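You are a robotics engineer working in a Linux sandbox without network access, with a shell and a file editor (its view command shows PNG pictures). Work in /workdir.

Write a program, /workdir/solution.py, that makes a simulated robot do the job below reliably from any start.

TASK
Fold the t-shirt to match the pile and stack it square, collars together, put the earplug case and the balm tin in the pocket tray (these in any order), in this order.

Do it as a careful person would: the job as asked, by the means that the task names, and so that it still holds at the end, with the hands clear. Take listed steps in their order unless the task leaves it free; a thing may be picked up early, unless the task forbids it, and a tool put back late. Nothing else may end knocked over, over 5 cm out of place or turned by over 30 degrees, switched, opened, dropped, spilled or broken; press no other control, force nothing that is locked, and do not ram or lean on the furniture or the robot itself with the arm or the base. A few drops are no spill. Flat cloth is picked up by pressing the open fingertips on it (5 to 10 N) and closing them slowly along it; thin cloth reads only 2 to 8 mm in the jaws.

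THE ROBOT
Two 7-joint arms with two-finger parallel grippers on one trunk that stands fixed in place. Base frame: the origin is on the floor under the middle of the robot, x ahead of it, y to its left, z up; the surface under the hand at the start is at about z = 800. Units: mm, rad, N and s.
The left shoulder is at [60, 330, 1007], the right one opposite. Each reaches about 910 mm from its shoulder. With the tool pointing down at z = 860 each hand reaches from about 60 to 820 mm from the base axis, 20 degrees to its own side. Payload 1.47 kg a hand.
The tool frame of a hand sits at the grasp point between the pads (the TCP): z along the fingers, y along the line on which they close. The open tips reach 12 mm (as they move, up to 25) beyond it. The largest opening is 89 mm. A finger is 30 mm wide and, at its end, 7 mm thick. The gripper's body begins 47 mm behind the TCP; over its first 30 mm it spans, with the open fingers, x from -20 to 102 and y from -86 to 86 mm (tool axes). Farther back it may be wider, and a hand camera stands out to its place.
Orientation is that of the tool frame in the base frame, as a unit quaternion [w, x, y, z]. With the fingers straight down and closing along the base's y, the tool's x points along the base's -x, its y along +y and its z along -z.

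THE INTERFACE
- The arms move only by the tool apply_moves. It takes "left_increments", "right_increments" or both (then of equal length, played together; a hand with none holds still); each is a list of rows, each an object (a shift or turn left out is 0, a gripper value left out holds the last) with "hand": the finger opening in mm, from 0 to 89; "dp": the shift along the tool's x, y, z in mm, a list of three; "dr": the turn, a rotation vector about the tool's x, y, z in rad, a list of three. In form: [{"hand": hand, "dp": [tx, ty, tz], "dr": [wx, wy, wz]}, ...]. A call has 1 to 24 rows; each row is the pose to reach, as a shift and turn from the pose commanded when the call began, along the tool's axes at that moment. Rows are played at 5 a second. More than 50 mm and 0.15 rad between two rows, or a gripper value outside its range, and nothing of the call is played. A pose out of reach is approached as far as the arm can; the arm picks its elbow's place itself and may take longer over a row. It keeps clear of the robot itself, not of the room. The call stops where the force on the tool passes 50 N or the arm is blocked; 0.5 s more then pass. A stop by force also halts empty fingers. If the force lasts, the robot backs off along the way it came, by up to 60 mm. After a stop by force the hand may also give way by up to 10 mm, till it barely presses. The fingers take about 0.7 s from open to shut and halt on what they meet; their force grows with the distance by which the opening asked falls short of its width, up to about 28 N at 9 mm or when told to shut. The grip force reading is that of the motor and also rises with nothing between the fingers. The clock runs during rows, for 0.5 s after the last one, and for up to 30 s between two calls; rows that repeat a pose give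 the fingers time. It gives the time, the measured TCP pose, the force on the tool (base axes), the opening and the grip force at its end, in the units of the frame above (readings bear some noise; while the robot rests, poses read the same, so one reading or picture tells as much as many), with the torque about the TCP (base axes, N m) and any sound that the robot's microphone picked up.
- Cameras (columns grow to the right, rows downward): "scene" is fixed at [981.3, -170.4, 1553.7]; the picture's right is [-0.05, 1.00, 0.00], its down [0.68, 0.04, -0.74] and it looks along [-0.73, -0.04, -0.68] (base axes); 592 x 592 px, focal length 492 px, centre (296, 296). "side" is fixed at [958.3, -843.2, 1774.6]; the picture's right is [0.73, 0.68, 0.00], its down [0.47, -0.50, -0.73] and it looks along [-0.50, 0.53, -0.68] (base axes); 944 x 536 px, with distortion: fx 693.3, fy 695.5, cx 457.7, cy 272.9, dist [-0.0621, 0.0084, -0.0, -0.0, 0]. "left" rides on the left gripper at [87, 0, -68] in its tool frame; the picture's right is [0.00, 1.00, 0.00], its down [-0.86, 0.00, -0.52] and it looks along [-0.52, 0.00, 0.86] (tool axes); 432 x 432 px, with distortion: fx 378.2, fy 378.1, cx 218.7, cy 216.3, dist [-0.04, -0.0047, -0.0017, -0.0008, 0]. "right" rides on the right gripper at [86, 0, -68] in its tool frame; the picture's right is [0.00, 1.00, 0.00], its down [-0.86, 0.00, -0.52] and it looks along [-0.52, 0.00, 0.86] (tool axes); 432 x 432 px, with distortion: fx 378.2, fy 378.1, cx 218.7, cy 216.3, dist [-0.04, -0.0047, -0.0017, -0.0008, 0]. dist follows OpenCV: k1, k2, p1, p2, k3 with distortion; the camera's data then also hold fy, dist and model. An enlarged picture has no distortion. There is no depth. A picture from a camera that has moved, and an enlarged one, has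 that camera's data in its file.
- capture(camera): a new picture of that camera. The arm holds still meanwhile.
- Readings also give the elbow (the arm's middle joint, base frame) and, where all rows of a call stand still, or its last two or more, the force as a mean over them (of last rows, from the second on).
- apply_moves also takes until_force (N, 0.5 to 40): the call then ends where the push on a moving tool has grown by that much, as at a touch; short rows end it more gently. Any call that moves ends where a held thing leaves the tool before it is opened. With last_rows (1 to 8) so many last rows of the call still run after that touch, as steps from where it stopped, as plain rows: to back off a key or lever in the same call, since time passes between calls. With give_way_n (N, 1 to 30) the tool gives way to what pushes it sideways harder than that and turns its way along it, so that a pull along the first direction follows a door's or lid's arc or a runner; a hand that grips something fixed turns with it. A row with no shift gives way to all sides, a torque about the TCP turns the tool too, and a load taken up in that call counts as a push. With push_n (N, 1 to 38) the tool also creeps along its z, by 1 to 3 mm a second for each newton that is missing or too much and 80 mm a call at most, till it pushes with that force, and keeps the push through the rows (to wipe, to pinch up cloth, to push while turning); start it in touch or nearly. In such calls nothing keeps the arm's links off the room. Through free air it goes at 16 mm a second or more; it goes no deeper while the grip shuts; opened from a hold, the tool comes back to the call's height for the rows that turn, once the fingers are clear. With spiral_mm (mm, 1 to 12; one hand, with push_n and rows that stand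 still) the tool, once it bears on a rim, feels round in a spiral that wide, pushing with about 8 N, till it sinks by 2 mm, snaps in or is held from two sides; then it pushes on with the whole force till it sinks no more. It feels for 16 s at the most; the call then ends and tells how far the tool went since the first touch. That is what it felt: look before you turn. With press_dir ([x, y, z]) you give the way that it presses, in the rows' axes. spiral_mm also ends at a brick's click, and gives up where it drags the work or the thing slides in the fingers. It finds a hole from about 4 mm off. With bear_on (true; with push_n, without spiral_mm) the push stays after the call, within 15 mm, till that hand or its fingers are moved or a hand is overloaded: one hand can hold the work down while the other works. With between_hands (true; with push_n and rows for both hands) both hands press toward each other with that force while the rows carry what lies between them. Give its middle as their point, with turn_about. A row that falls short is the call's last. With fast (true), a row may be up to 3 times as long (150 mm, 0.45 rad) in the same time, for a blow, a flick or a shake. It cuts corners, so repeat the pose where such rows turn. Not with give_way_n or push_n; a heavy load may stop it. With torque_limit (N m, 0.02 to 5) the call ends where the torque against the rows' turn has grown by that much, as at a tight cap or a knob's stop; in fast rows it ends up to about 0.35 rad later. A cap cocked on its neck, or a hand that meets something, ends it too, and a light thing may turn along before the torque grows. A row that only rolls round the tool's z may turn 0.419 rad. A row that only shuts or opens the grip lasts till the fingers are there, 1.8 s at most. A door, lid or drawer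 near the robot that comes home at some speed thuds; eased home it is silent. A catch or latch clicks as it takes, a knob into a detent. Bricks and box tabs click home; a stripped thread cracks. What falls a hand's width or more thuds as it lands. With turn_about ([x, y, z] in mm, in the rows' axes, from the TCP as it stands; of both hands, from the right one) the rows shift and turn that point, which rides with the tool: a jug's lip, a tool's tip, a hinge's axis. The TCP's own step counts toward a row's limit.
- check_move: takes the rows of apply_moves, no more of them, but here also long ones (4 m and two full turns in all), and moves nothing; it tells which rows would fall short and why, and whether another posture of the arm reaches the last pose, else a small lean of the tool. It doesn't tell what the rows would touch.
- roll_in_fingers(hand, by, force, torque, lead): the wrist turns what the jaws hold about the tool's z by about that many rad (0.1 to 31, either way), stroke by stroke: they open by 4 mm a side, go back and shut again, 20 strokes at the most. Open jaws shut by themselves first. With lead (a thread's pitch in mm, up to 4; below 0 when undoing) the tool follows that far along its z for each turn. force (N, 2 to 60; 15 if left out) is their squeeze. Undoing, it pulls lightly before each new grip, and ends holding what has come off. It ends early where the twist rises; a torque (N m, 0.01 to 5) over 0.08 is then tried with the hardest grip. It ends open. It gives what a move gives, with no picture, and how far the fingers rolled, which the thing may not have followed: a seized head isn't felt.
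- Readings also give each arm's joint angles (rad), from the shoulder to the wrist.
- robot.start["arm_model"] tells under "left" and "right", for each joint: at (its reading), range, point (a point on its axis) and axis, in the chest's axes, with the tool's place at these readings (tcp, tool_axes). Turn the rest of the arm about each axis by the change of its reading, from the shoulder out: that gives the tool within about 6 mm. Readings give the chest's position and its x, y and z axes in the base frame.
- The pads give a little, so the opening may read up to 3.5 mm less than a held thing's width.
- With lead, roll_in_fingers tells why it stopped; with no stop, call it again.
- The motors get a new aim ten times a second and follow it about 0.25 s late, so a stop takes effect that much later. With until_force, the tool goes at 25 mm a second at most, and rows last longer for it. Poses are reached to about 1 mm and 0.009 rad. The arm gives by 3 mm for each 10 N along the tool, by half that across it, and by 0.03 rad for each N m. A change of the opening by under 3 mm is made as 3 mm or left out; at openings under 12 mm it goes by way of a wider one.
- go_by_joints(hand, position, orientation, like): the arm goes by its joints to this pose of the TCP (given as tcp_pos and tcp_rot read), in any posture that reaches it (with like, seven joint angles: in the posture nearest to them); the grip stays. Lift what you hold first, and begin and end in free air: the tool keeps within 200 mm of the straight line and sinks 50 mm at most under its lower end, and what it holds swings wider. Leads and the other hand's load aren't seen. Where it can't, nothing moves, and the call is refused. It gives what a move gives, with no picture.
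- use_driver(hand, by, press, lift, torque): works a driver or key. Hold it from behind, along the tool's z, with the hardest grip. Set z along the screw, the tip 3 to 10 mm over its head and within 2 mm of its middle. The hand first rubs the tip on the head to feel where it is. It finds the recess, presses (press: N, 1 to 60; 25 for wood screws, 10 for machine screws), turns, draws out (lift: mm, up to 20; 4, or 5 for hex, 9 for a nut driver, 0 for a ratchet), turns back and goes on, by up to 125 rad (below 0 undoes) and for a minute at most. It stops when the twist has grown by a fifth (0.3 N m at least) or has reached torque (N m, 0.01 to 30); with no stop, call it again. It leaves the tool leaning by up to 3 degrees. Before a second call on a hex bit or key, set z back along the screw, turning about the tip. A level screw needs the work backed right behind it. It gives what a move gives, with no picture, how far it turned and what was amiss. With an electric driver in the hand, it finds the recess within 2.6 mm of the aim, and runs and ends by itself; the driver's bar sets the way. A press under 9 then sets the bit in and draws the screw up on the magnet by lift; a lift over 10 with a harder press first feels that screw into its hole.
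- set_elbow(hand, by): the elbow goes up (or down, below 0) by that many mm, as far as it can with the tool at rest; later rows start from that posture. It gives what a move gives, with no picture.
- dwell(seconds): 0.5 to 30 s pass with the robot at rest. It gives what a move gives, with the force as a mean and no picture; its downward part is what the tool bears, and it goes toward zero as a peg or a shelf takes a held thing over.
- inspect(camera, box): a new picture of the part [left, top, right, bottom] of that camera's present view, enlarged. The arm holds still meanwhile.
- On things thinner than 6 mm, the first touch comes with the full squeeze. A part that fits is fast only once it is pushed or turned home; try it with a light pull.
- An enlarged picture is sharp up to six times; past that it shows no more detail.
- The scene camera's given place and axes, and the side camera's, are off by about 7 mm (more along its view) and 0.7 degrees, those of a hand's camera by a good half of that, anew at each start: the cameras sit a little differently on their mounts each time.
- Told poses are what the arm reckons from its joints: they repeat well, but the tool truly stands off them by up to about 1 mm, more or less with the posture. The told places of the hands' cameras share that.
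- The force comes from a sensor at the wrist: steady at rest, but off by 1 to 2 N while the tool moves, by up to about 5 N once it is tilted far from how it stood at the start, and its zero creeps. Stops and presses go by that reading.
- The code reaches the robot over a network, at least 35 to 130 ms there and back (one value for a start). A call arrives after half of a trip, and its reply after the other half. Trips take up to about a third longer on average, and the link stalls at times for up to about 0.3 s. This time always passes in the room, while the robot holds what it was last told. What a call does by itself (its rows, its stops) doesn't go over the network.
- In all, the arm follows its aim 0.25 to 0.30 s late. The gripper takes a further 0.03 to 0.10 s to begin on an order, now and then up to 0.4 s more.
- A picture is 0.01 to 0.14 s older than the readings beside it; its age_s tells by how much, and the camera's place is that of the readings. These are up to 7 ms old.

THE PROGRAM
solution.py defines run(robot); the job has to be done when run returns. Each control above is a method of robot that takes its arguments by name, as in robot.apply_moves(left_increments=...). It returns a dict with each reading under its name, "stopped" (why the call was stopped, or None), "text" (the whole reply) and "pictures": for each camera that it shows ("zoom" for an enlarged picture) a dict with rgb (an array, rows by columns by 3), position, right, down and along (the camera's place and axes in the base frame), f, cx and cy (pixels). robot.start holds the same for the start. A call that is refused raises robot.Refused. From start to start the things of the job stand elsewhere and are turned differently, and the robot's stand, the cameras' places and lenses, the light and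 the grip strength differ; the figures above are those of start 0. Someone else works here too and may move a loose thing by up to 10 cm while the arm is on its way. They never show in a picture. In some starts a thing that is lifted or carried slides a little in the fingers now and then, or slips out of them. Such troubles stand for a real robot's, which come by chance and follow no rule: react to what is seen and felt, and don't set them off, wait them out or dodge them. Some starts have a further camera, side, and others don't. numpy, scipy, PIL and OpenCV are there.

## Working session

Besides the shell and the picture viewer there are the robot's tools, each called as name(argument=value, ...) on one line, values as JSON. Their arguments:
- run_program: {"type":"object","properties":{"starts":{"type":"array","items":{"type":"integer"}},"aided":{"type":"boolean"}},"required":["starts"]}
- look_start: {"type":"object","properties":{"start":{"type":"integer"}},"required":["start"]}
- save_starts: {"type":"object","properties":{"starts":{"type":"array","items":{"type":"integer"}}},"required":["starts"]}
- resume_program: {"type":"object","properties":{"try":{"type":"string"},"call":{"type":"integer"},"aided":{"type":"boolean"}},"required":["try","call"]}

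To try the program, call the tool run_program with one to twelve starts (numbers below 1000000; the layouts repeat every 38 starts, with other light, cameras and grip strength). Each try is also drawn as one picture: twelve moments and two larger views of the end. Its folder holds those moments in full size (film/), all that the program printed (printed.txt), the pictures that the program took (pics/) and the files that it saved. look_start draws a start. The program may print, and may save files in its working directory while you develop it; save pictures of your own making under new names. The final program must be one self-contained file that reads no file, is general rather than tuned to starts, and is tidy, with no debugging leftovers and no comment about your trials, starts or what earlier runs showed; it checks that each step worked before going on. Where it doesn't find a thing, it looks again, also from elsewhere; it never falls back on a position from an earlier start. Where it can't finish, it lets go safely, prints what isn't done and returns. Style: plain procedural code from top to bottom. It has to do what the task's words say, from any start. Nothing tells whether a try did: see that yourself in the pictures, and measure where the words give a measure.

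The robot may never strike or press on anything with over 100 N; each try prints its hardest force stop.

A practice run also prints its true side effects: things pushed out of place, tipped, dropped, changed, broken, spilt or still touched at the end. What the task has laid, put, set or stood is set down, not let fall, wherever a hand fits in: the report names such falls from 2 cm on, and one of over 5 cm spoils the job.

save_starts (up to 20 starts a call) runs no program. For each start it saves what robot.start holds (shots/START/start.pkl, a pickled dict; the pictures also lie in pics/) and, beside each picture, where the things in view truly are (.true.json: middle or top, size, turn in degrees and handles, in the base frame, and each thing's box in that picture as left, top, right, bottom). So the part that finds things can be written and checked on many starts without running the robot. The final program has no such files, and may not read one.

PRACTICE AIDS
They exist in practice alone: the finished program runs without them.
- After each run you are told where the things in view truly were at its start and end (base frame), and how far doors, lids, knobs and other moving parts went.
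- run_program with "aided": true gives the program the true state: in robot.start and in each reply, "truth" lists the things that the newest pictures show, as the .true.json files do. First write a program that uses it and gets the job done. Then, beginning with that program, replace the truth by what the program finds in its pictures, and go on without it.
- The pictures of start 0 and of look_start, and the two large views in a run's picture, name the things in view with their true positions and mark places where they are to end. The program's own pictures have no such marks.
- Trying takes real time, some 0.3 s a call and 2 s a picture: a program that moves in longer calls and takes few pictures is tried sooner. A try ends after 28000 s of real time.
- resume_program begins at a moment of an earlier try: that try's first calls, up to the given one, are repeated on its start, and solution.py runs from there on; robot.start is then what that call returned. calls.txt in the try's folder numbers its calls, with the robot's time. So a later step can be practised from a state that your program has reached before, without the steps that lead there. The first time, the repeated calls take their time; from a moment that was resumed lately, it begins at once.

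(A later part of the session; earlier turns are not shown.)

```bash
cd /workdir; for k in 77 81 87 103; do echo "=== $k"; cat runs/015_start$k/log.txt | cut -c1-220; ls runs/015_start$k; done
```

```text
=== 77
[0 0.0] 77 {'end': 130, 'F': 'L', 'into': 0, 'B': 1, 'tilt': 15, 'near': 28, 'inset': 122, 'open': 30, 'path': 2}
[0 0.0] ===== survey
[7 5.1]     l[ 340.  100. 1257.] F[0. 0. 0.] g88.8 r[ 340. -313. 1133.] F[ 0.  0. -0.] g88.8 
[23 14.4]     l[ 400.  330. 1150.] F[0. 0. 0.] g88.8 r[ 456. -684. 1297.] F[-0.  0.  0.] g88.8 
[24 14.4] SLABS []
[24 14.4] pile vision (array([ 521., -784.]), np.float64(7.28819064744027)) truth None
[27 16.1]     l[ 400.  330. 1150.] F[ 0.  0. -0.] g88.8 r[ 454. -761. 1177.] F[-0.  1.  1.] g88.8 
[28 16.1] SLABS [(array([ 260., -695.]), 4.0), (array([ 255., -694.]), 7.0)]
[28 16.1] pile vision err [ 7. -3.] 0.5
[29 16.1] home [ 263. -696.] 7.5 goal [ 234. -208.] 15 margin 21
[29 16.1] ===== fetch
[31 16.1] truth {'centre': [462.0, -534.0, 845.0], 'own_corners': [[354.0, -541.0, 808.0], [473.0, -527.0, 801.0], [358.0, -598.0, 801.0], [390.0, -473.0, 801.0]], 'neck': [589.0, -567.0, 803.0], 'lies_open': 0.12, 'top_
[34 20.2]     l[ 400.  330. 1150.] F[0. 0. 0.] g88.8 r[ 452. -804.  854.] F[0. 0. 0.] g88.8 
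[39 22.2]     l[ 400.  330. 1150.] F[ 0.  0. -0.] g88.8 r[ 453. -806.  847.] F[-4.  4. 15.] g89.2 
[39 22.2] sink -7
[92 26.1]     l[ 400.  330. 1150.] F[0. 0. 0.] g88.8 r[ 442. -462.  847.] F[ 1. -8. 14.] g89.2 
[116 27.5]     l[ 400.  330. 1150.] F[0. 0. 0.] g88.8 r[ 438. -458.  948.] F[0. 0. 0.] g88.8 
[126 30.5]     l[ 400.  330. 1150.] F[ 0.  0. -0.] g88.8 r[ 425. -387. 1196.] F[-0.  1. -0.] g88.8 
[128 30.5] SLABS [(array([ 248., -396.]), 2.0), (array([ 245., -365.]), 4.0)]
[128 30.5] pile vision err [9. 6.] -0.1
[128 30.5] slide err [ -6. -14.] -7.2
[128 30.5] ===== heap
[130 32.4]     l[ 400.  330. 1150.] F[ 0.  0. -0.] g88.8 r[ 414. -207. 1145.] F[0. 0. 0.] g88.8 
[132 32.4] truth {'centre': [453.0, -259.0, 845.0], 'own_corners': [[345.0, -286.0, 808.0], [462.0, -266.0, 802.0], [348.0, -332.0, 804.0], [376.0, -216.0, 801.0]], 'neck': [584.0, -296.0, 803.0], 'lies_open': 0.11, 'top
[132 32.4] heap err [ 7. 19.] 25648
[135 35.1]     l[ 400.  330. 1150.] F[ 0. -0.  0.] g88.8 r[ 461. -240. 1008.] F[ 0.  0. -0.] g60.0 
[192 37.6]     l[ 400.  330. 1150.] F[0. 0. 0.] g88.8 r[ 460. -241.  888.] F[-1.  0.  1.] g6.8 
[310 43.0]     l[ 400.  330. 1150.] F[0. 0. 0.] g88.8 r[ 430. -540. 1349.] F[ 0.  0. -2.] g6.4 
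[310 43.0] ===== place
[364 47.5]     l[ 438. -306. 1117.] F[0. 0. 0.] g88.8 r[ 430. -539. 1349.] F[ 0.  0. -1.] g6.4 
[366 47.5] refused it found no way there; nothing moved
[384 49.3]     l[ 439. -306. 1116.] F[0. 0. 0.] g88.8 r[ 430. -539. 1349.] F[ 0.  0. -2.] g6.4 
[441 53.1] SLABS [(array([ 248., -396.]), 2.0), (array([ 245., -365.]), 4.0)]
[441 53.1] pile vision err [-0.  6.] -0.3
[441 53.1] pile off [ -29. -148.] -11.3 margin -91 of 21
[500 56.1]     l[ 395. -370.  860.] F[0. 0. 0.] g88.8 r[ 431. -539. 1348.] F[ 0.  0. -1.] g6.4 
[545 58.1]     l[ 395. -372.  852.] F[-3.  7. 14.] g89.2 r[ 430. -539. 1349.] F[ 0.  0. -1.] g6.4 
[545 58.1] sink -6
[579 60.0]     l[ 372. -245.  852.] F[ 2. -8. 14.] g89.2 r[ 431. -539. 1348.] F[ 0.  0. -2.] g6.4 
[595 61.3]     l[ 373. -239.  945.] F[ 0.  0. -0.] g88.8 r[ 431. -539. 1348.] F[ 0.  0. -1.] g6.4 
[620 62.9]     l[ 439. -266. 1117.] F[ 0. -0.  0.] g88.8 r[ 431. -539. 1348.] F[ 0.  0. -2.] g6.4 
[624 62.9] SLABS [(array([ 241., -244.]), 11.0), (array([ 234., -213.]), 13.0)]
[624 62.9] pile vision err [0. 3.] 0.7
[624 62.9] pile off [-1. -2.] -1.3 margin 16 of 21
[624 62.9] ===== air
[722 68.3]     l[ 433.  -54. 1025.] F[ 0. -0.  0.] g88.8 r[ 431. -539. 1349.] F[-0.  1. -2.] g6.4 
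[762 70.6]     l[ 433.  -54. 1025.] F[0. 0. 0.] g88.8 r[ 430. -399. 1350.] F[-0.  1. -1.] g6.4 
[786 72.0]     l[ 366. -187.  963.] F[-0.  1.  0.] g88.8 r[ 430. -400. 1350.] F[ 0.  0. -1.] g6.4 
[790 72.0] truth {'centre': [447.0, -397.0, 1146.0], 'own_corners': [[389.0, -356.0, 1044.0], [425.0, -377.0, 1044.0], [457.0, -464.0, 952.0], [436.0, -333.0, 973.0]], 'neck': [548.0, -435.0, 1027.0], 'lies_open': 0.09, 
[808 73.2]     l[ 456. -188.  962.] F[ 0.  0. -0.] g88.8 r[ 430. -400. 1350.] F[ 0.  0. -2.] g6.4 
[812 73.2] truth {'centre': [447.0, -397.0, 1146.0], 'own_corners': [[389.0, -356.0, 1044.0], [425.0, -377.0, 1044.0], [458.0, -464.0, 952.0], [436.0, -332.0, 973.0]], 'neck': [548.0, -435.0, 1027.0], 'lies_open': 0.09, 
[866 76.6]     l[ 434. -324.  989.] F[0. 0. 0.] g13.6 r[ 430. -400. 1350.] F[ 0.  1. -1.] g6.4 
[866 76.6] ===== layB
[972 81.8]     l[ 420.  -51. 1110.] F[ 0. -1. -1.] g2.4 r[ 492. -310.  916.] F[0. 1. 1.] g6.4 
[1006 83.7]     l[ 420.  -52. 1110.] F[ 0. -0. -1.] g2.4 r[ 492. -311. 1028.] F[ 0.  1. -0.] g70.4 
[1033 85.6]     l[ 420.  -51. 1110.] F[ 0. -0. -1.] g2.4 r[ 425. -540. 1146.] F[ 1.  1. -0.] g88.4 
[1074 88.1] truth {'centre': [482.0, -336.0, 897.0], 'own_corners': [[491.0, -451.0, 843.0], [391.0, -554.0, 802.0], [523.0, -593.0, 803.0], [423.0, -71.0, 1091.0]], 'neck': [457.0, -300.0, 852.0], 'lies_open': 0.24, 'to
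[1074 88.1] SLABS [(array([ 241., -244.]), 11.0), (array([ 234., -213.]), 13.0)]
[1074 88.1] B truth rel pile [ -38. -292.] rel guess [ 39. -33.]
[1074 88.1] pinch right [ 532. -582.] 803.0 yaw 51 pitch 0
[1117 90.9]     l[ 420.  -51. 1110.] F[ 0.  0. -1.] g2.4 r[ 532. -582.  846.] F[0. 1. 0.] g59.6 
[1135 92.0]     l[ 420.  -51. 1110.] F[ 0.  0. -1.] g2.4 r[ 532. -581.  824.] F[0. 0. 0.] g59.6 
[1135 92.0] missing {'right': np.float64(7.8)}
[1148 92.8]     l[ 420.  -51. 1110.] F[ 0.  0. -1.] g2.4 r[ 532. -582.  823.] F[1. 0. 3.] g59.6 
[1148 92.8] missing {'right': np.float64(5.4)}
[1187 94.9]     l[ 420.  -51. 1110.] F[ 0. -0. -1.] g2.4 r[ 533. -582.  826.] F[0. 1. 6.] g4.0 
[1187 94.9] ===== spread
[1256 99.0]     l[ 337. -132. 1350.] F[ 0.  0. -1.] g2.4 r[ 470. -676. 1350.] F[ 0.  1. -1.] g4.0 
[1319 103.0]     l[ 317.  -53. 1349.] F[ 1. -2. -1.] g2.4 r[ 489. -756. 1349.] F[-1.  4. -1.] g4.0 
[1319 103.0] half 356.0 s0 -230.05182939665124
[1323 103.0] SLABS []
[1323 103.0] ===== lay1
[1397 107.6]     l[552.  -0. 895.] F[ 1. -1. -1.] g2.4 r[ 722. -692.  897.] F[-1.  2.  0.] g4.0 
[1422 110.2]     l[537.  58. 953.] F[0. 0. 0.] g45.2 r[ 703. -689.  984.] F[ 0.  0. -1.] g44.4 
[1427 114.1]     l[ 380.  300. 1120.] F[ 0. -0. -0.] g88.4 r[ 575. -435. 1250.] F[ 0.  0. -0.] g88.8 
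[1429 115.9]     l[ 380.  300. 1120.] F[ 0. -0. -1.] g88.4 r[ 430. -388. 1357.] F[ 0.  0. -0.] g88.8 
[1430 115.9] truth {'centre': [497.0, -387.0, 818.0], 'own_corners': [[248.0, -253.0, 663.0], [378.0, -565.0, 801.0], [733.0, -679.0, 807.0], [569.0, -29.0, 810.0]], 'neck': [564.0, -373.0, 841.0], 'lies_open': 0.64, 'to
[1430 115.9] SLABS []
[1430 115.9] flat R [-200. -230.] 3.9 emblem (array([10.,  3.]), np.float64(0.6))
[1430 115.9] ===== lay2
[1430 115.9] pinch right [ 521. -576.] 803.0 yaw -74 pitch 0
[1434 118.4] pinch left [ 413. -195.] 842.0 yaw -74 pitch 15
[1442 123.1]     l[ 411. -188.  888.] F[ 0.  0. -1.] g60.4 r[ 522. -575.  846.] F[ 0.  0. -0.] g60.0 
[1447 124.1]     l[ 411. -188.  866.] F[ 0.  0. -0.] g60.4 r[ 522. -575.  824.] F[ 0. -0.  1.] g60.0 
[1447 124.1] missing {'right': np.float64(6.9), 'left': np.float64(7.5)}
[1457 125.0]     l[ 410. -188.  865.] F[-0.  0.  1.] g60.4 r[ 522. -575.  824.] F[-1.  1.  4.] g60.4 
[1457 125.0] missing {'right': np.float64(4.199999999999999), 'left': np.float64(6.2)}
[1469 125.8]     l[ 411. -188.  864.] F[-1.  1.  5.] g60.8 r[ 523. -575.  823.] F[-1.  1.  5.] g60.4 
[1469 125.8] missing {'right': np.float64(2.7), 'left': np.float64(2.8000000000000007)}
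[1506 128.0]     l[ 410. -187.  868.] F[-1.  2.  8.] g7.2 r[ 524. -576.  827.] F[-1.  0.  8.] g6.4 
[1556 132.1]     l[ 586.  -66. 1252.] F[ 0. -0. -1.] g6.4 r[ 680. -459. 1253.] F[ 0.  1. -1.] g3.6 
[1575 133.9]     l[ 580.  -49. 1252.] F[ 1. -2. -1.] g6.4 r[ 684. -476. 1254.] F[-0.  2. -1.] g3.6 
[1575 133.9] flat half 198 meant 205 taut half 217
[1580 133.9] SLABS []
[1580 133.9] pile vision None truth None
[1580 133.9] TROUBLE pile not seen
calls.txt
film
film.png
log.txt
p01_survey_left.pkl
p02_survey_right.pkl
p03_survey_right.pkl
p04_fetch_right.pkl
p05_fetch_right.pkl
p06_heap_right.pkl
p07_place_left.pkl
p08_place_left.pkl
p09_air_left.pkl
p10_air_left.pkl
p11_layB_right.pkl
p12_spread_scene.pkl
p13_lay1_right.pkl
p14_lay2_scene.pkl
p15_lay2_right.pkl
p16_lay2_scene.pkl
p17_lay2_left.pkl
p18_lay2_right.pkl
pics
printed.txt
solution.py
=== 81
[0 0.0] 81 {'end': 130, 'F': 'L', 'into': 0, 'B': 3, 'tilt': 15, 'near': 35, 'inset': 122, 'open': 45, 'path': 1}
[0 0.0] ===== survey
[6 5.3]     l[ 340.   99. 1257.] F[-0.  0. -0.] g88.8 r[ 334. -204. 1147.] F[-0.  0.  0.] g88.8 
[19 14.2]     l[ 400.  330. 1150.] F[ 0. -0. -0.] g88.8 r[ 502. -591. 1297.] F[0. 0. 0.] g88.8 
[21 14.2] SLABS []
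[21 14.2] pile vision (array([ 528., -715.]), np.float64(1.469459410708227)) truth None
[23 16.0]     l[ 400.  330. 1150.] F[ 0. -0. -0.] g88.8 r[ 458. -690. 1177.] F[ 0.  0. -0.] g88.8 
[24 16.0] SLABS [(array([ 224., -739.]), -2.0), (array([ 218., -731.]), 0.0)]
[24 16.0] pile vision err [1. 5.] 1.1
[25 16.0] home [ 219. -726.] 1.1 goal [ 230. -280.] 15 margin 25
[25 16.0] ===== fetch
[26 16.0] truth {'centre': [501.0, -472.0, 845.0], 'own_corners': [[395.0, -491.0, 808.0], [512.0, -464.0, 801.0], [405.0, -546.0, 801.0], [423.0, -420.0, 801.0]], 'neck': [631.0, -491.0, 803.0], 'lies_open': 0.12, 'top_
[28 19.2]     l[ 400.  330. 1150.] F[ 0.  0. -0.] g88.8 r[ 456. -728.  854.] F[ 0. -0.  0.] g88.8 
[43 21.3]     l[ 400.  330. 1150.] F[ 0. -0. -0.] g88.8 r[ 456. -727.  846.] F[-4.  3. 15.] g89.2 
[43 21.3] sink -8
[94 25.2]     l[ 400.  330. 1150.] F[ 0. -0. -0.] g88.8 r[ 468. -358.  846.] F[ 0. -9. 15.] g89.6 
[123 26.4]     l[ 400.  330. 1150.] F[ 0. -0. -0.] g88.8 r[ 463. -354.  946.] F[ 0. -0. -0.] g88.8 
[132 28.5]     l[ 400.  330. 1150.] F[ 1. -0. -0.] g88.8 r[ 454. -285. 1198.] F[ 0. -0. -0.] g88.8 
[133 28.5] SLABS [(array([ 233., -409.]), -1.0), (array([ 227., -372.]), 1.0)]
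[133 28.5] pile vision err [1. 6.] 0.5
[133 28.5] slide err [  1. -16.] -6.5
[133 28.5] ===== heap
[135 30.2]     l[ 400.  330. 1150.] F[ 0. -0. -0.] g88.8 r[ 472. -116. 1147.] F[-0. -0.  1.] g88.8 
[137 30.2] truth {'centre': [508.0, -164.0, 845.0], 'own_corners': [[397.0, -190.0, 808.0], [517.0, -171.0, 801.0], [402.0, -227.0, 807.0], [431.0, -120.0, 801.0]], 'neck': [640.0, -208.0, 803.0], 'lies_open': 0.11, 'top
[137 30.2] heap err [-2. 21.] 24852
[141 32.9]     l[ 400.  330. 1150.] F[ 0.  0. -0.] g88.8 r[ 506. -143. 1011.] F[ 0.  0. -0.] g60.1 
[202 35.3]     l[ 400.  330. 1150.] F[ 0. -0. -0.] g88.8 r[ 507. -144.  890.] F[0. 0. 1.] g7.1 
[294 40.8]     l[ 400.  330. 1150.] F[ 0.  0. -0.] g88.8 r[ 438. -492. 1344.] F[-1.  0. -1.] g6.9 
[308 42.0]     l[ 400.  330. 1150.] F[ 0.  0. -0.] g88.8 r[ 430. -540. 1351.] F[-0.  0. -1.] g6.9 
[308 42.0] ===== place
[347 45.5]     l[ 482. -280. 1119.] F[ 0. -1.  0.] g88.8 r[ 430. -540. 1350.] F[-0.  0. -2.] g6.9 
[412 49.4] SLABS [(array([ 233., -409.]), -1.0), (array([ 227., -372.]), 1.0)]
[412 49.4] pile vision err [-1.  4.] 1.2
[412 49.4] pile off [-27. -84.] -12.8 margin -24 of 25
[455 51.8]     l[ 429. -280.  855.] F[-0.  0. -0.] g88.8 r[ 430. -540. 1350.] F[ 0.  0. -1.] g6.9 
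[493 53.9]     l[ 429. -281.  850.] F[-4.  6. 15.] g89.2 r[ 430. -540. 1350.] F[ 0.  0. -1.] g6.9 
[493 53.9] sink -6
[518 55.5]     l[ 419. -217.  848.] F[ 4. -4. 13.] g90.4 r[ 430. -540. 1350.] F[ 0.  0. -1.] g6.9 
[536 56.9]     l[ 415. -215.  945.] F[0. 0. 0.] g88.8 r[ 430. -540. 1350.] F[ 0.  0. -1.] g6.9 
[558 58.6]     l[ 482. -239. 1117.] F[ 0.  0. -0.] g88.8 r[ 430. -540. 1350.] F[-0.  0. -2.] g6.9 
[563 58.6] SLABS [(array([ 212., -346.]), 4.0), (array([ 226., -290.]), 10.0)]
[563 58.6] pile vision err [-1.  4.] 0.8
[563 58.6] pile off [-8. -4.] -4.2 margin 13 of 25
[563 58.6] ===== air
[639 63.2]     l[ 432.  -54. 1025.] F[-0. -0.  0.] g88.8 r[ 430. -540. 1350.] F[-0.  0. -1.] g6.9 
[678 65.5]     l[ 432.  -53. 1025.] F[ 0. -0.  0.] g88.8 r[ 430. -400. 1350.] F[-0. -0. -1.] g6.9 
[699 67.0]     l[ 366. -187.  962.] F[ 0. -0. -0.] g88.8 r[ 430. -400. 1350.] F[-0.  0. -1.] g6.9 
[702 67.0] truth {'centre': [438.0, -405.0, 1134.0], 'own_corners': [[400.0, -361.0, 1046.0], [382.0, -398.0, 1026.0], [431.0, -471.0, 924.0], [452.0, -344.0, 963.0]], 'neck': [516.0, -440.0, 1012.0], 'lies_open': 0.08, 
[718 68.1]     l[ 455. -187.  962.] F[-0. -0. -0.] g88.8 r[ 430. -400. 1350.] F[-0.  0. -1.] g6.9 
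[722 68.1] truth {'centre': [438.0, -404.0, 1134.0], 'own_corners': [[400.0, -360.0, 1046.0], [382.0, -398.0, 1026.0], [432.0, -470.0, 923.0], [451.0, -342.0, 963.0]], 'neck': [516.0, -439.0, 1011.0], 'lies_open': 0.08, 
[773 71.5]     l[ 449. -333.  978.] F[ 0. -0. -0.] g14.0 r[ 430. -400. 1350.] F[ 0.  0. -1.] g6.9 
[773 71.5] ===== layB
[889 77.0]     l[ 572.  -39. 1114.] F[ 2. -3. -3.] g3.2 r[ 704. -322.  936.] F[-2.  2.  2.] g6.9 
[908 77.8]     l[ 590.  -18. 1108.] F[ 2. -4. -3.] g3.2 r[ 733. -295.  918.] F[-2.  3.  3.] g7.1 
[957 80.4]     l[ 590.  -17. 1110.] F[ 0. -0. -1.] g3.2 r[ 732. -298. 1027.] F[0. 0. 0.] g70.0 
[998 83.0]     l[ 590.  -17. 1109.] F[-0. -0. -1.] g3.2 r[ 435. -493. 1146.] F[0. 0. 0.] g88.8 
[1003 83.0] truth {'centre': [603.0, -287.0, 897.0], 'own_corners': [[513.0, -390.0, 845.0], [443.0, -420.0, 850.0], [483.0, -550.0, 806.0], [590.0, -12.0, 1092.0]], 'neck': [478.0, -184.0, 853.0], 'lies_open': 0.33, 'to
[1003 83.0] SLABS [(array([ 212., -346.]), 4.0), (array([ 226., -290.]), 10.0)]
[1003 83.0] B truth rel pile [ -98. -260.] rel guess [-11. -38.]
[1003 83.0] pinch right [ 493. -540.] 803.0 yaw 46 pitch 0
[1060 86.7]     l[ 590.  -17. 1109.] F[ 0. -0. -1.] g3.2 r[ 494. -542.  846.] F[-0.  0.  0.] g60.1 
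[1080 87.9]     l[ 590.  -17. 1109.] F[-0. -0. -1.] g3.2 r[ 495. -541.  825.] F[0. 0. 0.] g60.1 
[1080 87.9] missing {'right': np.float64(7.9)}
[1096 88.8]     l[ 590.  -17. 1109.] F[ 0. -0. -1.] g3.2 r[ 494. -542.  823.] F[-0.  0.  2.] g60.1 
[1096 88.8] missing {'right': np.float64(6.0)}
[1111 89.6]     l[ 590.  -17. 1109.] F[-0. -0. -1.] g3.2 r[ 495. -542.  822.] F[-1.  0.  5.] g60.3 
[1111 89.6] missing {'right': np.float64(3.4000000000000004)}
[1146 91.7]     l[ 590.  -16. 1109.] F[ 0. -0. -1.] g3.2 r[ 496. -542.  826.] F[1. 1. 6.] g5.2 
[1146 91.7] ===== spread
[1219 95.8]     l[ 336. -111. 1348.] F[ 0. -0. -1.] g3.2 r[ 442. -659. 1350.] F[-0.  0. -0.] g4.8 
[1304 100.1]     l[ 321.  -33. 1349.] F[ 1. -3. -1.] g3.2 r[ 457. -736. 1351.] F[-1.  3. -0.] g5.2 stopped in row 14 (left hand): the force on the tool changed by as much as was asked; the commanded pose now lies on the 
[1304 100.1] half 352.107808487891 s0 -279.6586931650368
[1307 100.1] SLABS []
[1307 100.1] ===== lay1
[1380 104.9]     l[606.  16. 895.] F[ 0. -2. -1.] g3.2 r[ 738. -675.  894.] F[-1.  2.  0.] g4.8 
[1406 107.5]     l[596.  76. 954.] F[ 0. -0. -0.] g45.2 r[ 718. -673.  984.] F[ 0. -0.  0.] g44.8 
[1412 110.6]     l[ 378.  302. 1121.] F[ 0.  0. -0.] g88.8 r[ 608. -417. 1249.] F[-0. -1.  0.] g88.3 
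[1415 113.1]     l[ 379.  301. 1121.] F[-0.  0.  0.] g88.8 r[ 467. -365. 1358.] F[0. 0. 0.] g88.3 
[1422 116.8] truth {'centre': [537.0, -335.0, 818.0], 'own_corners': [[291.0, -149.0, 683.0], [289.0, -616.0, 738.0], [729.0, -641.0, 814.0], [607.0, 23.0, 809.0]], 'neck': [585.0, -337.0, 845.0], 'lies_open': 0.59, 'top
< truncated lines 204-247 >
...l[ 400.  330. 1150.] F[-1.  0. -0.] g88.9 r[ 456. -552.  947.] F[-0.  0. -0.] g88.9 
[125 30.8]     l[ 400.  330. 1150.] F[-1.  0. -0.] g88.9 r[ 448. -486. 1198.] F[ 0. -0. -1.] g88.9 
[126 30.8] SLABS [(array([ 222., -390.]), 2.0), (array([ 220., -369.]), 2.0)]
[126 30.8] pile vision err [-6.  6.] 0.9
[126 30.8] slide err [ -6. -13.] -4.4
[126 30.8] ===== heap
[128 32.7]     l[ 400.  330. 1150.] F[-1.  0. -0.] g88.9 r[ 392. -337. 1148.] F[ 0. -0. -0.] g88.9 
[130 32.7] truth {'centre': [445.0, -364.0, 846.0], 'own_corners': [[338.0, -395.0, 808.0], [455.0, -371.0, 802.0], [344.0, -436.0, 805.0], [367.0, -324.0, 801.0]], 'neck': [577.0, -401.0, 803.0], 'lies_open': 0.11, 'top
[130 32.7] heap err [-7. 20.] 23664
[133 35.6]     l[ 400.  330. 1150.] F[-1.  0. -0.] g88.9 r[ 438. -346. 1012.] F[-0. -0. -0.] g60.1 
[179 38.1]     l[ 400.  330. 1150.] F[-1.  0. -0.] g88.9 r[ 439. -345.  893.] F[0. 0. 1.] g7.0 
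[293 43.1]     l[ 400.  330. 1150.] F[-1.  0. -0.] g88.9 r[ 430. -542. 1352.] F[-0.  0. -2.] g6.6 
[293 43.1] ===== place
[345 47.8]     l[ 426. -350. 1115.] F[-0.  0.  0.] g88.9 r[ 430. -542. 1351.] F[ 0. -0. -2.] g6.6 
[390 51.8] SLABS [(array([ 222., -390.]), 2.0), (array([ 220., -369.]), 2.0)]
[390 51.8] pile vision None truth (array([ 527., -559.]), 2.0)
[390 51.8] pile off [  34. -189.] 2.0 margin -198 of -2
[415 54.5]     l[ 422. -473.  862.] F[-1.  0.  0.] g88.9 r[ 430. -542. 1351.] F[ 0.  0. -2.] g6.6 
[445 56.6]     l[ 422. -474.  854.] F[-4.  8. 13.] g89.3 r[ 429. -542. 1351.] F[ 0. -0. -2.] g6.6 
[445 56.6] sink -7
[498 59.3]     l[ 389. -280.  855.] F[ 0. -5. 10.] g88.9 r[ 430. -542. 1351.] F[ 0. -1. -2.] g6.6 
[524 60.5]     l[ 389. -278.  952.] F[-1.  0. -1.] g88.9 r[ 430. -542. 1351.] F[ 0. -0. -2.] g6.6 
[562 62.8]     l[ 434. -323. 1115.] F[-0.  0. -0.] g88.9 r[ 430. -542. 1351.] F[-0. -0. -2.] g6.6 
[566 62.8] SLABS [(array([ 183., -200.]), -1.0), (array([ 181., -175.]), 0.0)]
[566 62.8] pile vision err [-1. -1.] 0.0
[566 62.8] pile off [-6.  4.] 0.0 margin -4 of -2
[566 62.8] ===== air
[627 67.6]     l[ 433.  -53. 1024.] F[-1.  0. -0.] g88.9 r[ 430. -542. 1351.] F[ 0. -0. -2.] g6.6 
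[670 69.9]     l[ 433.  -52. 1024.] F[-1.  0. -0.] g88.9 r[ 430. -399. 1350.] F[ 0. -0. -2.] g6.6 
[694 71.4]     l[ 367. -187.  962.] F[-1.  0. -1.] g88.9 r[ 430. -400. 1350.] F[ 0. -0. -2.] g6.6 
[698 71.4] truth {'centre': [446.0, -399.0, 1136.0], 'own_corners': [[411.0, -354.0, 1055.0], [354.0, -412.0, 1011.0], [454.0, -455.0, 923.0], [454.0, -337.0, 971.0]], 'neck': [524.0, -432.0, 1012.0], 'lies_open': 0.09, 
[716 72.6]     l[ 456. -187.  962.] F[-1.  0. -0.] g88.9 r[ 430. -400. 1350.] F[ 0. -0. -2.] g6.6 
[720 72.6] truth {'centre': [446.0, -399.0, 1136.0], 'own_corners': [[412.0, -355.0, 1055.0], [354.0, -412.0, 1011.0], [454.0, -456.0, 923.0], [455.0, -337.0, 971.0]], 'neck': [524.0, -433.0, 1012.0], 'lies_open': 0.09, 
[774 76.4]     l[ 454. -328.  988.] F[-1.  0. -0.] g4.3 r[ 430. -400. 1350.] F[-0. -0. -2.] g6.6 
[774 76.4] ===== layB
[900 81.9]     l[ 508. -150. 1123.] F[-0. -3. -2.] g4.3 r[ 630. -438.  954.] F[-1.  1.  1.] g6.6 
[928 83.0]     l[ 547. -107. 1108.] F[ 1. -2. -3.] g4.7 r[ 687. -385.  916.] F[-2.  2.  2.] g6.6 
[973 85.6]     l[ 547. -106. 1110.] F[-1. -0. -1.] g4.3 r[ 687. -386. 1028.] F[ 0. -0. -1.] g69.4 
[1009 88.0]     l[ 547. -106. 1110.] F[-1. -0. -1.] g4.3 r[ 390. -582. 1145.] F[ 0.  1. -1.] g88.9 
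[1054 90.7] truth {'centre': [564.0, -387.0, 895.0], 'own_corners': [[490.0, -493.0, 854.0], [406.0, -516.0, 843.0], [477.0, -658.0, 805.0], [547.0, -101.0, 1090.0]], 'neck': [439.0, -306.0, 851.0], 'lies_open': 0.32, 't
[1054 90.7] SLABS [(array([ 183., -200.]), -1.0), (array([ 181., -175.]), 0.0)]
[1054 90.7] B truth rel pile [ -10. -292.] rel guess [ 27. -56.]
[1054 90.7] pinch right [ 486. -647.] 803.0 yaw 52 pitch 0
[1096 93.6]     l[ 547. -106. 1110.] F[-1.  0. -1.] g4.3 r[ 486. -646.  846.] F[0. 0. 0.] g59.7 
[1114 94.7]     l[ 547. -106. 1110.] F[-1.  0. -1.] g4.3 r[ 486. -646.  824.] F[-0. -0.  1.] g60.1 
[1114 94.7] missing {'right': np.float64(6.8)}
[1128 95.6]     l[ 547. -106. 1110.] F[-1.  0. -1.] g4.3 r[ 486. -646.  823.] F[-1.  0.  4.] g60.1 
[1128 95.6] missing {'right': np.float64(4.2)}
[1169 97.7]     l[ 547. -106. 1110.] F[-1. -0. -1.] g4.3 r[ 487. -647.  827.] F[1. 0. 6.] g4.7 
[1169 97.7] ===== spread
[1249 101.8]     l[ 336. -165. 1350.] F[-1. -0. -1.] g4.3 r[ 335. -727. 1348.] F[-0.  0. -1.] g3.9 
[1336 105.9]     l[ 335.  -90. 1350.] F[-1. -2. -1.] g4.3 r[ 336. -802. 1348.] F[-0.  2. -1.] g3.9 stopped in row 14 (right hand): the force on the tool changed by as much as was asked; the commanded pose now lies on the
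[1336 105.9] half 350.0019276633204 s0 -271.6740810681439
[1339 105.9] SLABS []
[1339 105.9] ===== lay1
[1417 110.8]     l[615. -98. 895.] F[-2. -2.  0.] g4.3 r[ 616. -795.  898.] F[-1.  1. -0.] g3.9 
[1446 113.4]     l[616. -38. 953.] F[-1.  0. -0.] g44.5 r[ 606. -792.  988.] F[-0. -0. -0.] g44.9 
[1451 116.7]     l[ 379.  299. 1119.] F[-0. -0.  0.] g88.9 r[ 536. -516. 1252.] F[-1. -0. -0.] g88.9 
[1454 119.1]     l[ 379.  299. 1119.] F[-0. -0. -0.] g88.9 r[ 407. -447. 1360.] F[ 0.  0. -0.] g88.9 
[1456 119.1] truth {'centre': [481.0, -442.0, 807.0], 'own_corners': [[279.0, -217.0, 665.0], [292.0, -646.0, 624.0], [638.0, -791.0, 807.0], [607.0, -116.0, 813.0]], 'neck': [519.0, -456.0, 845.0], 'lies_open': 0.52, 't
[1456 119.1] SLABS []
[1456 119.1] flat R [-200. -217.] 3.7 emblem None
[1456 119.1] TROUBLE not flat
calls.txt
film
film.png
log.txt
p01_survey_left.pkl
p02_survey_right.pkl
p03_survey_right.pkl
p04_fetch_right.pkl
p05_fetch_right.pkl
p06_heap_right.pkl
p07_place_left.pkl
p08_place_left.pkl
p09_air_left.pkl
p10_air_left.pkl
p11_layB_right.pkl
p12_spread_scene.pkl
p13_lay1_right.pkl
p14_lay1_scene.pkl
p15_lay1_left.pkl
p16_lay1_right.pkl
pics
printed.txt
solution.py
=== 103
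[0 0.0] 103 {'end': 130, 'F': 'L', 'into': 0, 'B': 1, 'tilt': 15, 'near': 42, 'inset': 122, 'open': 60, 'path': 1}
[0 0.0] ===== survey
[7 5.1]     l[ 340.  100. 1256.] F[1. 1. 0.] g88.8 r[ 374. -272. 1129.] F[-0. -0.  0.] g88.8 
[21 14.0]     l[ 400.  330. 1150.] F[ 0. -1.  1.] g88.8 r[ 403. -586. 1296.] F[-0. -0. -0.] g88.8 
[23 14.0] SLABS []
[23 14.0] pile vision (array([ 443., -665.]), np.float64(7.282742639086187)) truth None
[25 15.6]     l[ 400.  330. 1150.] F[ 0. -0.  1.] g88.8 r[ 374. -642. 1177.] F[-1. -0.  1.] g88.8 
[26 15.6] SLABS [(array([ 240., -678.]), 4.0), (array([ 235., -677.]), 7.0)]
[26 15.6] pile vision err [-1.  2.] 0.2
[27 15.6] home [ 234. -675.] 7.2 goal [ 254. -300.] 15 margin 1
[27 15.6] ===== fetch
[28 15.6] truth {'centre': [343.0, -437.0, 845.0], 'own_corners': [[236.0, -446.0, 808.0], [355.0, -430.0, 801.0], [241.0, -503.0, 801.0], [271.0, -378.0, 801.0]], 'neck': [471.0, -468.0, 803.0], 'lies_open': 0.11, 'top_
[31 18.9]     l[ 400.  330. 1150.] F[ 0. -1.  1.] g88.8 r[ 373. -683.  853.] F[-0. -0. -0.] g88.8 
[52 20.9]     l[ 400.  330. 1150.] F[ 0. -0.  1.] g88.8 r[ 373. -684.  847.] F[-2.  4. 14.] g89.2 
[52 20.9] sink -7
[100 24.3]     l[ 400.  330. 1150.] F[ 0. -1.  1.] g88.8 r[ 387. -360.  847.] F[ 1. -8. 15.] g89.7 
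[117 25.5]     l[ 400.  330. 1150.] F[ 0. -1.  1.] g88.8 r[ 383. -358.  948.] F[0. 0. 0.] g88.8 
[121 27.5]     l[ 400.  330. 1150.] F[ 0. -1.  1.] g88.8 r[ 371. -286. 1198.] F[-0. -0. -0.] g88.8 
[122 27.5] SLABS [(array([ 252., -361.]), 5.0), (array([ 247., -360.]), 8.0)]
[122 27.5] pile vision err [1. 2.] -0.1
[122 27.5] slide err [ 2. -8.] -3.2
[122 27.5] ===== heap
[124 29.3]     l[ 400.  330. 1150.] F[ 0. -1.  1.] g88.8 r[ 319. -131. 1147.] F[-0. -0.  0.] g88.8 
[125 29.3] truth {'centre': [339.0, -161.0, 845.0], 'own_corners': [[235.0, -205.0, 808.0], [348.0, -163.0, 801.0], [250.0, -244.0, 801.0], [255.0, -130.0, 801.0]], 'neck': [474.0, -180.0, 803.0], 'lies_open': 0.11, 'top
[125 29.3] heap err [ 2. 18.] 25752
[129 32.0]     l[ 400.  330. 1150.] F[ 0. -1.  1.] g88.8 r[ 342. -143. 1011.] F[-0. -0. -0.] g60.0 
[178 34.4]     l[ 400.  330. 1150.] F[ 0. -0.  1.] g88.8 r[ 341. -144.  890.] F[-0.  1.  1.] g6.9 
[300 40.0]     l[ 400.  330. 1150.] F[ 1. -0.  1.] g88.8 r[ 421. -492. 1343.] F[ 0.  0. -2.] g6.4 
[316 41.2]     l[ 400.  330. 1150.] F[ 0. -1.  1.] g88.8 r[ 432. -540. 1351.] F[-0. -0. -1.] g6.4 
[316 41.2] ===== place
[360 45.0]     l[ 409. -297. 1116.] F[0. 0. 0.] g88.8 r[ 432. -539. 1351.] F[-0.  0. -2.] g6.4 
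[403 48.5] SLABS [(array([ 252., -361.]), 5.0), (array([ 247., -360.]), 8.0)]
[403 48.5] pile vision err [-9.  3.] -0.3
[403 48.5] pile off [-30. -52.] -7.3 margin -18 of 1
[446 51.7]     l[ 336. -283.  854.] F[ 0. -0. -0.] g88.8 r[ 432. -539. 1350.] F[ 0. -0. -2.] g6.4 
[484 53.7]     l[ 336. -284.  848.] F[-3.  6. 14.] g89.2 r[ 432. -539. 1351.] F[ 0. -0. -2.] g6.4 
[484 53.7] sink -6
[514 55.1]     l[ 344. -238.  848.] F[ 2. -8. 13.] g89.7 r[ 432. -539. 1350.] F[ 0. -0. -1.] g6.4 
[539 56.3]     l[ 343. -234.  943.] F[ 0.  0. -1.] g88.8 r[ 432. -539. 1350.] F[ 0. -0. -1.] g6.4 
[578 58.7]     l[ 408. -256. 1117.] F[0. 0. 0.] g88.8 r[ 432. -539. 1350.] F[-0. -0. -1.] g6.4 
[581 58.7] SLABS [(array([ 260., -310.]), 9.0), (array([ 255., -309.]), 11.0)]
[581 58.7] pile vision err [-9.  4.] -0.3
[581 58.7] pile off [-10.  -4.] -4.3 margin -10 of 1
[609 61.0]     l[ 340. -236.  854.] F[ 0. -0.  0.] g88.8 r[ 432. -539. 1350.] F[-0. -0. -2.] g6.4 
[645 63.1]     l[ 340. -237.  848.] F[-3.  8. 16.] g89.2 r[ 432. -539. 1351.] F[-0. -0. -2.] g6.4 
[645 63.1] sink -6
[665 64.2]     l[ 343. -238.  848.] F[ 3. -5. 10.] g89.2 r[ 432. -539. 1350.] F[-0. -0. -1.] g6.4 
[690 65.5]     l[ 341. -234.  949.] F[ 0. -0.  0.] g88.8 r[ 432. -539. 1350.] F[ 0. -0. -1.] g6.4 
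[720 67.1]     l[ 410. -256. 1115.] F[ 0. -0.  0.] g88.8 r[ 432. -539. 1350.] F[-0. -0. -1.] g6.4 
[723 67.1] SLABS [(array([ 264., -306.]), 11.0), (array([ 260., -302.]), 14.0)]
[723 67.1] pile vision err [-8.  4.] -0.6
[723 67.1] pile off [-3.  1.] -1.6 margin -3 of 1
[723 67.1] ===== air
[795 71.8]     l[ 433.  -53. 1025.] F[ 0. -1.  1.] g88.8 r[ 432. -539. 1351.] F[-0.  0. -1.] g6.4 
[833 74.0]     l[ 433.  -54. 1025.] F[ 0. -1.  1.] g88.8 r[ 430. -400. 1350.] F[-0. -0. -1.] g6.4 
[862 76.2]     l[ 367. -187.  963.] F[ 0. -1.  1.] g88.8 r[ 431. -400. 1350.] F[-0. -0. -1.] g6.4 
[865 76.2] truth {'centre': [446.0, -397.0, 1141.0], 'own_corners': [[383.0, -387.0, 1042.0], [358.0, -449.0, 1024.0], [485.0, -452.0, 948.0], [419.0, -342.0, 967.0]], 'neck': [539.0, -384.0, 1013.0], 'lies_open': 0.09, 
[879 77.2]     l[ 456. -187.  963.] F[ 0. -1.  1.] g88.8 r[ 430. -400. 1350.] F[ 0. -0. -1.] g6.4 
[881 77.2] truth {'centre': [446.0, -397.0, 1142.0], 'own_corners': [[383.0, -387.0, 1042.0], [358.0, -449.0, 1024.0], [486.0, -451.0, 948.0], [419.0, -343.0, 967.0]], 'neck': [540.0, -384.0, 1013.0], 'lies_open': 0.09, 
[933 81.1]     l[ 418. -334.  984.] F[ 0. -1.  1.] g4.4 r[ 430. -400. 1350.] F[ 0. -0. -1.] g6.4 
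[933 81.1] ===== layB
[1038 86.3]     l[ 388.  -41. 1110.] F[ 1. -2. -0.] g4.4 r[ 459. -301.  916.] F[-0.  0.  1.] g6.4 
[1073 88.1]     l[ 388.  -40. 1110.] F[ 0. -1.  0.] g4.4 r[ 459. -301. 1028.] F[ 0. -0.  0.] g69.7 
[1104 90.0]     l[ 388.  -41. 1110.] F[ 0. -1.  0.] g4.4 r[ 392. -531. 1147.] F[ 0. -1.  0.] g88.8 
[1134 91.7] truth {'centre': [442.0, -320.0, 903.0], 'own_corners': [[473.0, -439.0, 844.0], [359.0, -519.0, 802.0], [520.0, -552.0, 801.0], [389.0, -36.0, 1083.0]], 'neck': [376.0, -272.0, 869.0], 'lies_open': 0.2, 'top
[1134 91.7] SLABS [(array([ 264., -306.]), 11.0), (array([ 260., -302.]), 14.0)]
[1134 91.7] B truth rel pile [  -0. -269.] rel guess [69. -2.]
[1134 91.7] pinch right [ 513. -540.] 803.0 yaw 110 pitch 0
[1199 95.8]     l[ 388.  -40. 1110.] F[ 1. -1.  0.] g4.4 r[ 513. -540.  847.] F[ 0. -0.  0.] g59.6 
[1214 96.8]     l[ 388.  -40. 1110.] F[ 1. -1.  0.] g4.4 r[ 513. -540.  825.] F[ 0. -0.  2.] g59.6 
[1214 96.8] missing {'right': np.float64(6.6)}
[1227 97.7]     l[ 388.  -40. 1110.] F[ 1. -1.  0.] g4.4 r[ 513. -540.  825.] F[-1.  0.  5.] g60.0 
[1227 97.7] missing {'right': np.float64(3.4000000000000004)}
[1265 99.7]     l[ 388.  -40. 1110.] F[ 1. -1.  0.] g4.4 r[ 514. -541.  829.] F[-2.  0.  8.] g6.0 
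[1265 99.7] ===== spread
[1340 103.0]     l[ 336. -113. 1351.] F[ 0. -1.  0.] g4.4 r[ 466. -658. 1351.] F[-0.  0. -0.] g5.3 
[1404 106.8]     l[ 320.  -48. 1350.] F[ 1. -3.  0.] g4.4 r[ 482. -724. 1350.] F[-1.  2. -0.] g5.3 stopped in row 14 (left hand): the force on the tool changed by as much as was asked; the commanded pose now lies on the 
[1404 106.8] half 341.8756315121828 s0 -197.4490928286374
[1407 106.8] SLABS []
[1407 106.8] ===== lay1
[1478 111.5]     l[523.  -4. 894.] F[ 1. -2.  1.] g4.4 r[ 685. -673.  896.] F[-0.  1. -0.] g5.3 
[1504 113.4]     l[508.  55. 953.] F[ 1. -1.  1.] g44.4 r[ 677. -675.  990.] F[ 0. -0.  0.] g45.3 
[1508 116.6]     l[ 377.  301. 1120.] F[0. 0. 0.] g88.8 r[ 542. -426. 1251.] F[-0. -1. -1.] g88.8 
[1511 118.2]     l[ 378.  301. 1120.] F[0. 0. 0.] g88.8 r[ 399. -377. 1355.] F[ 0. -0. -1.] g88.8 
[1513 118.2] truth {'centre': [499.0, -400.0, 824.0], 'own_corners': [[262.0, -292.0, 802.0], [320.0, -723.0, 808.0], [700.0, -656.0, 801.0], [533.0, -13.0, 801.0]], 'neck': [511.0, -368.0, 841.0], 'lies_open': 0.66, 'to
[1513 118.2] SLABS []
[1513 118.2] flat R [-200. -300.] 9.9 emblem (array([ 48., -12.]), np.float64(8.6))
[1513 118.2] ===== lay2
[1513 118.2] pinch right [ 564. -603.] 803.0 yaw -67 pitch 0
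[1516 120.8] pinch left [ 405. -219.] 842.0 yaw -67 pitch 15
[1524 126.1]     l[ 403. -215.  888.] F[ 0. -0.  0.] g60.0 r[ 565. -603.  846.] F[-0. -0.  0.] g60.0 
[1538 127.9]     l[ 402. -214.  866.] F[ 1. -0.  2.] g60.0 r[ 565. -603.  825.] F[ 0. -0.  0.] g60.0 
[1538 127.9] missing {'right': np.float64(7.6), 'left': np.float64(6.6)}
[1548 128.7]     l[ 402. -215.  866.] F[0. 0. 5.] g60.5 r[ 566. -603.  823.] F[-1.  0.  4.] g60.5 
[1548 128.7] missing {'right': np.float64(4.5), 'left': np.float64(3.8000000000000007)}
[1577 130.7]     l[ 400. -216.  869.] F[-2. -2.  7.] g4.8 r[ 566. -604.  827.] F[ 0. -0.  5.] g5.3 
[1625 134.8]     l[ 554.  -59. 1252.] F[ 1. -0. -0.] g4.4 r[ 647. -450. 1253.] F[ 0. -0. -0.] g5.3 
[1645 136.8]     l[ 550.  -42. 1252.] F[ 0. -0. -0.] g4.4 r[ 651. -467. 1253.] F[-0. -0. -1.] g5.3 
[1645 136.8] flat half 208 meant 205 taut half 217
[1649 136.8] SLABS []
[1649 136.8] pile vision None truth None
[1649 136.8] TROUBLE pile not seen
calls.txt
film
film.png
log.txt
p01_survey_left.pkl
p02_survey_right.pkl
p03_survey_right.pkl
p04_fetch_right.pkl
p05_fetch_right.pkl
p06_heap_right.pkl
p07_place_left.pkl
p08_place_left.pkl
p09_place_left.pkl
p10_air_left.pkl
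p11_air_left.pkl
p12_layB_right.pkl
p13_spread_scene.pkl
p14_lay1_right.pkl
p15_lay2_scene.pkl
p16_lay2_right.pkl
p17_lay2_scene.pkl
p18_lay2_left.pkl
p19_lay2_right.pkl
pics
printed.txt
solution.py
```

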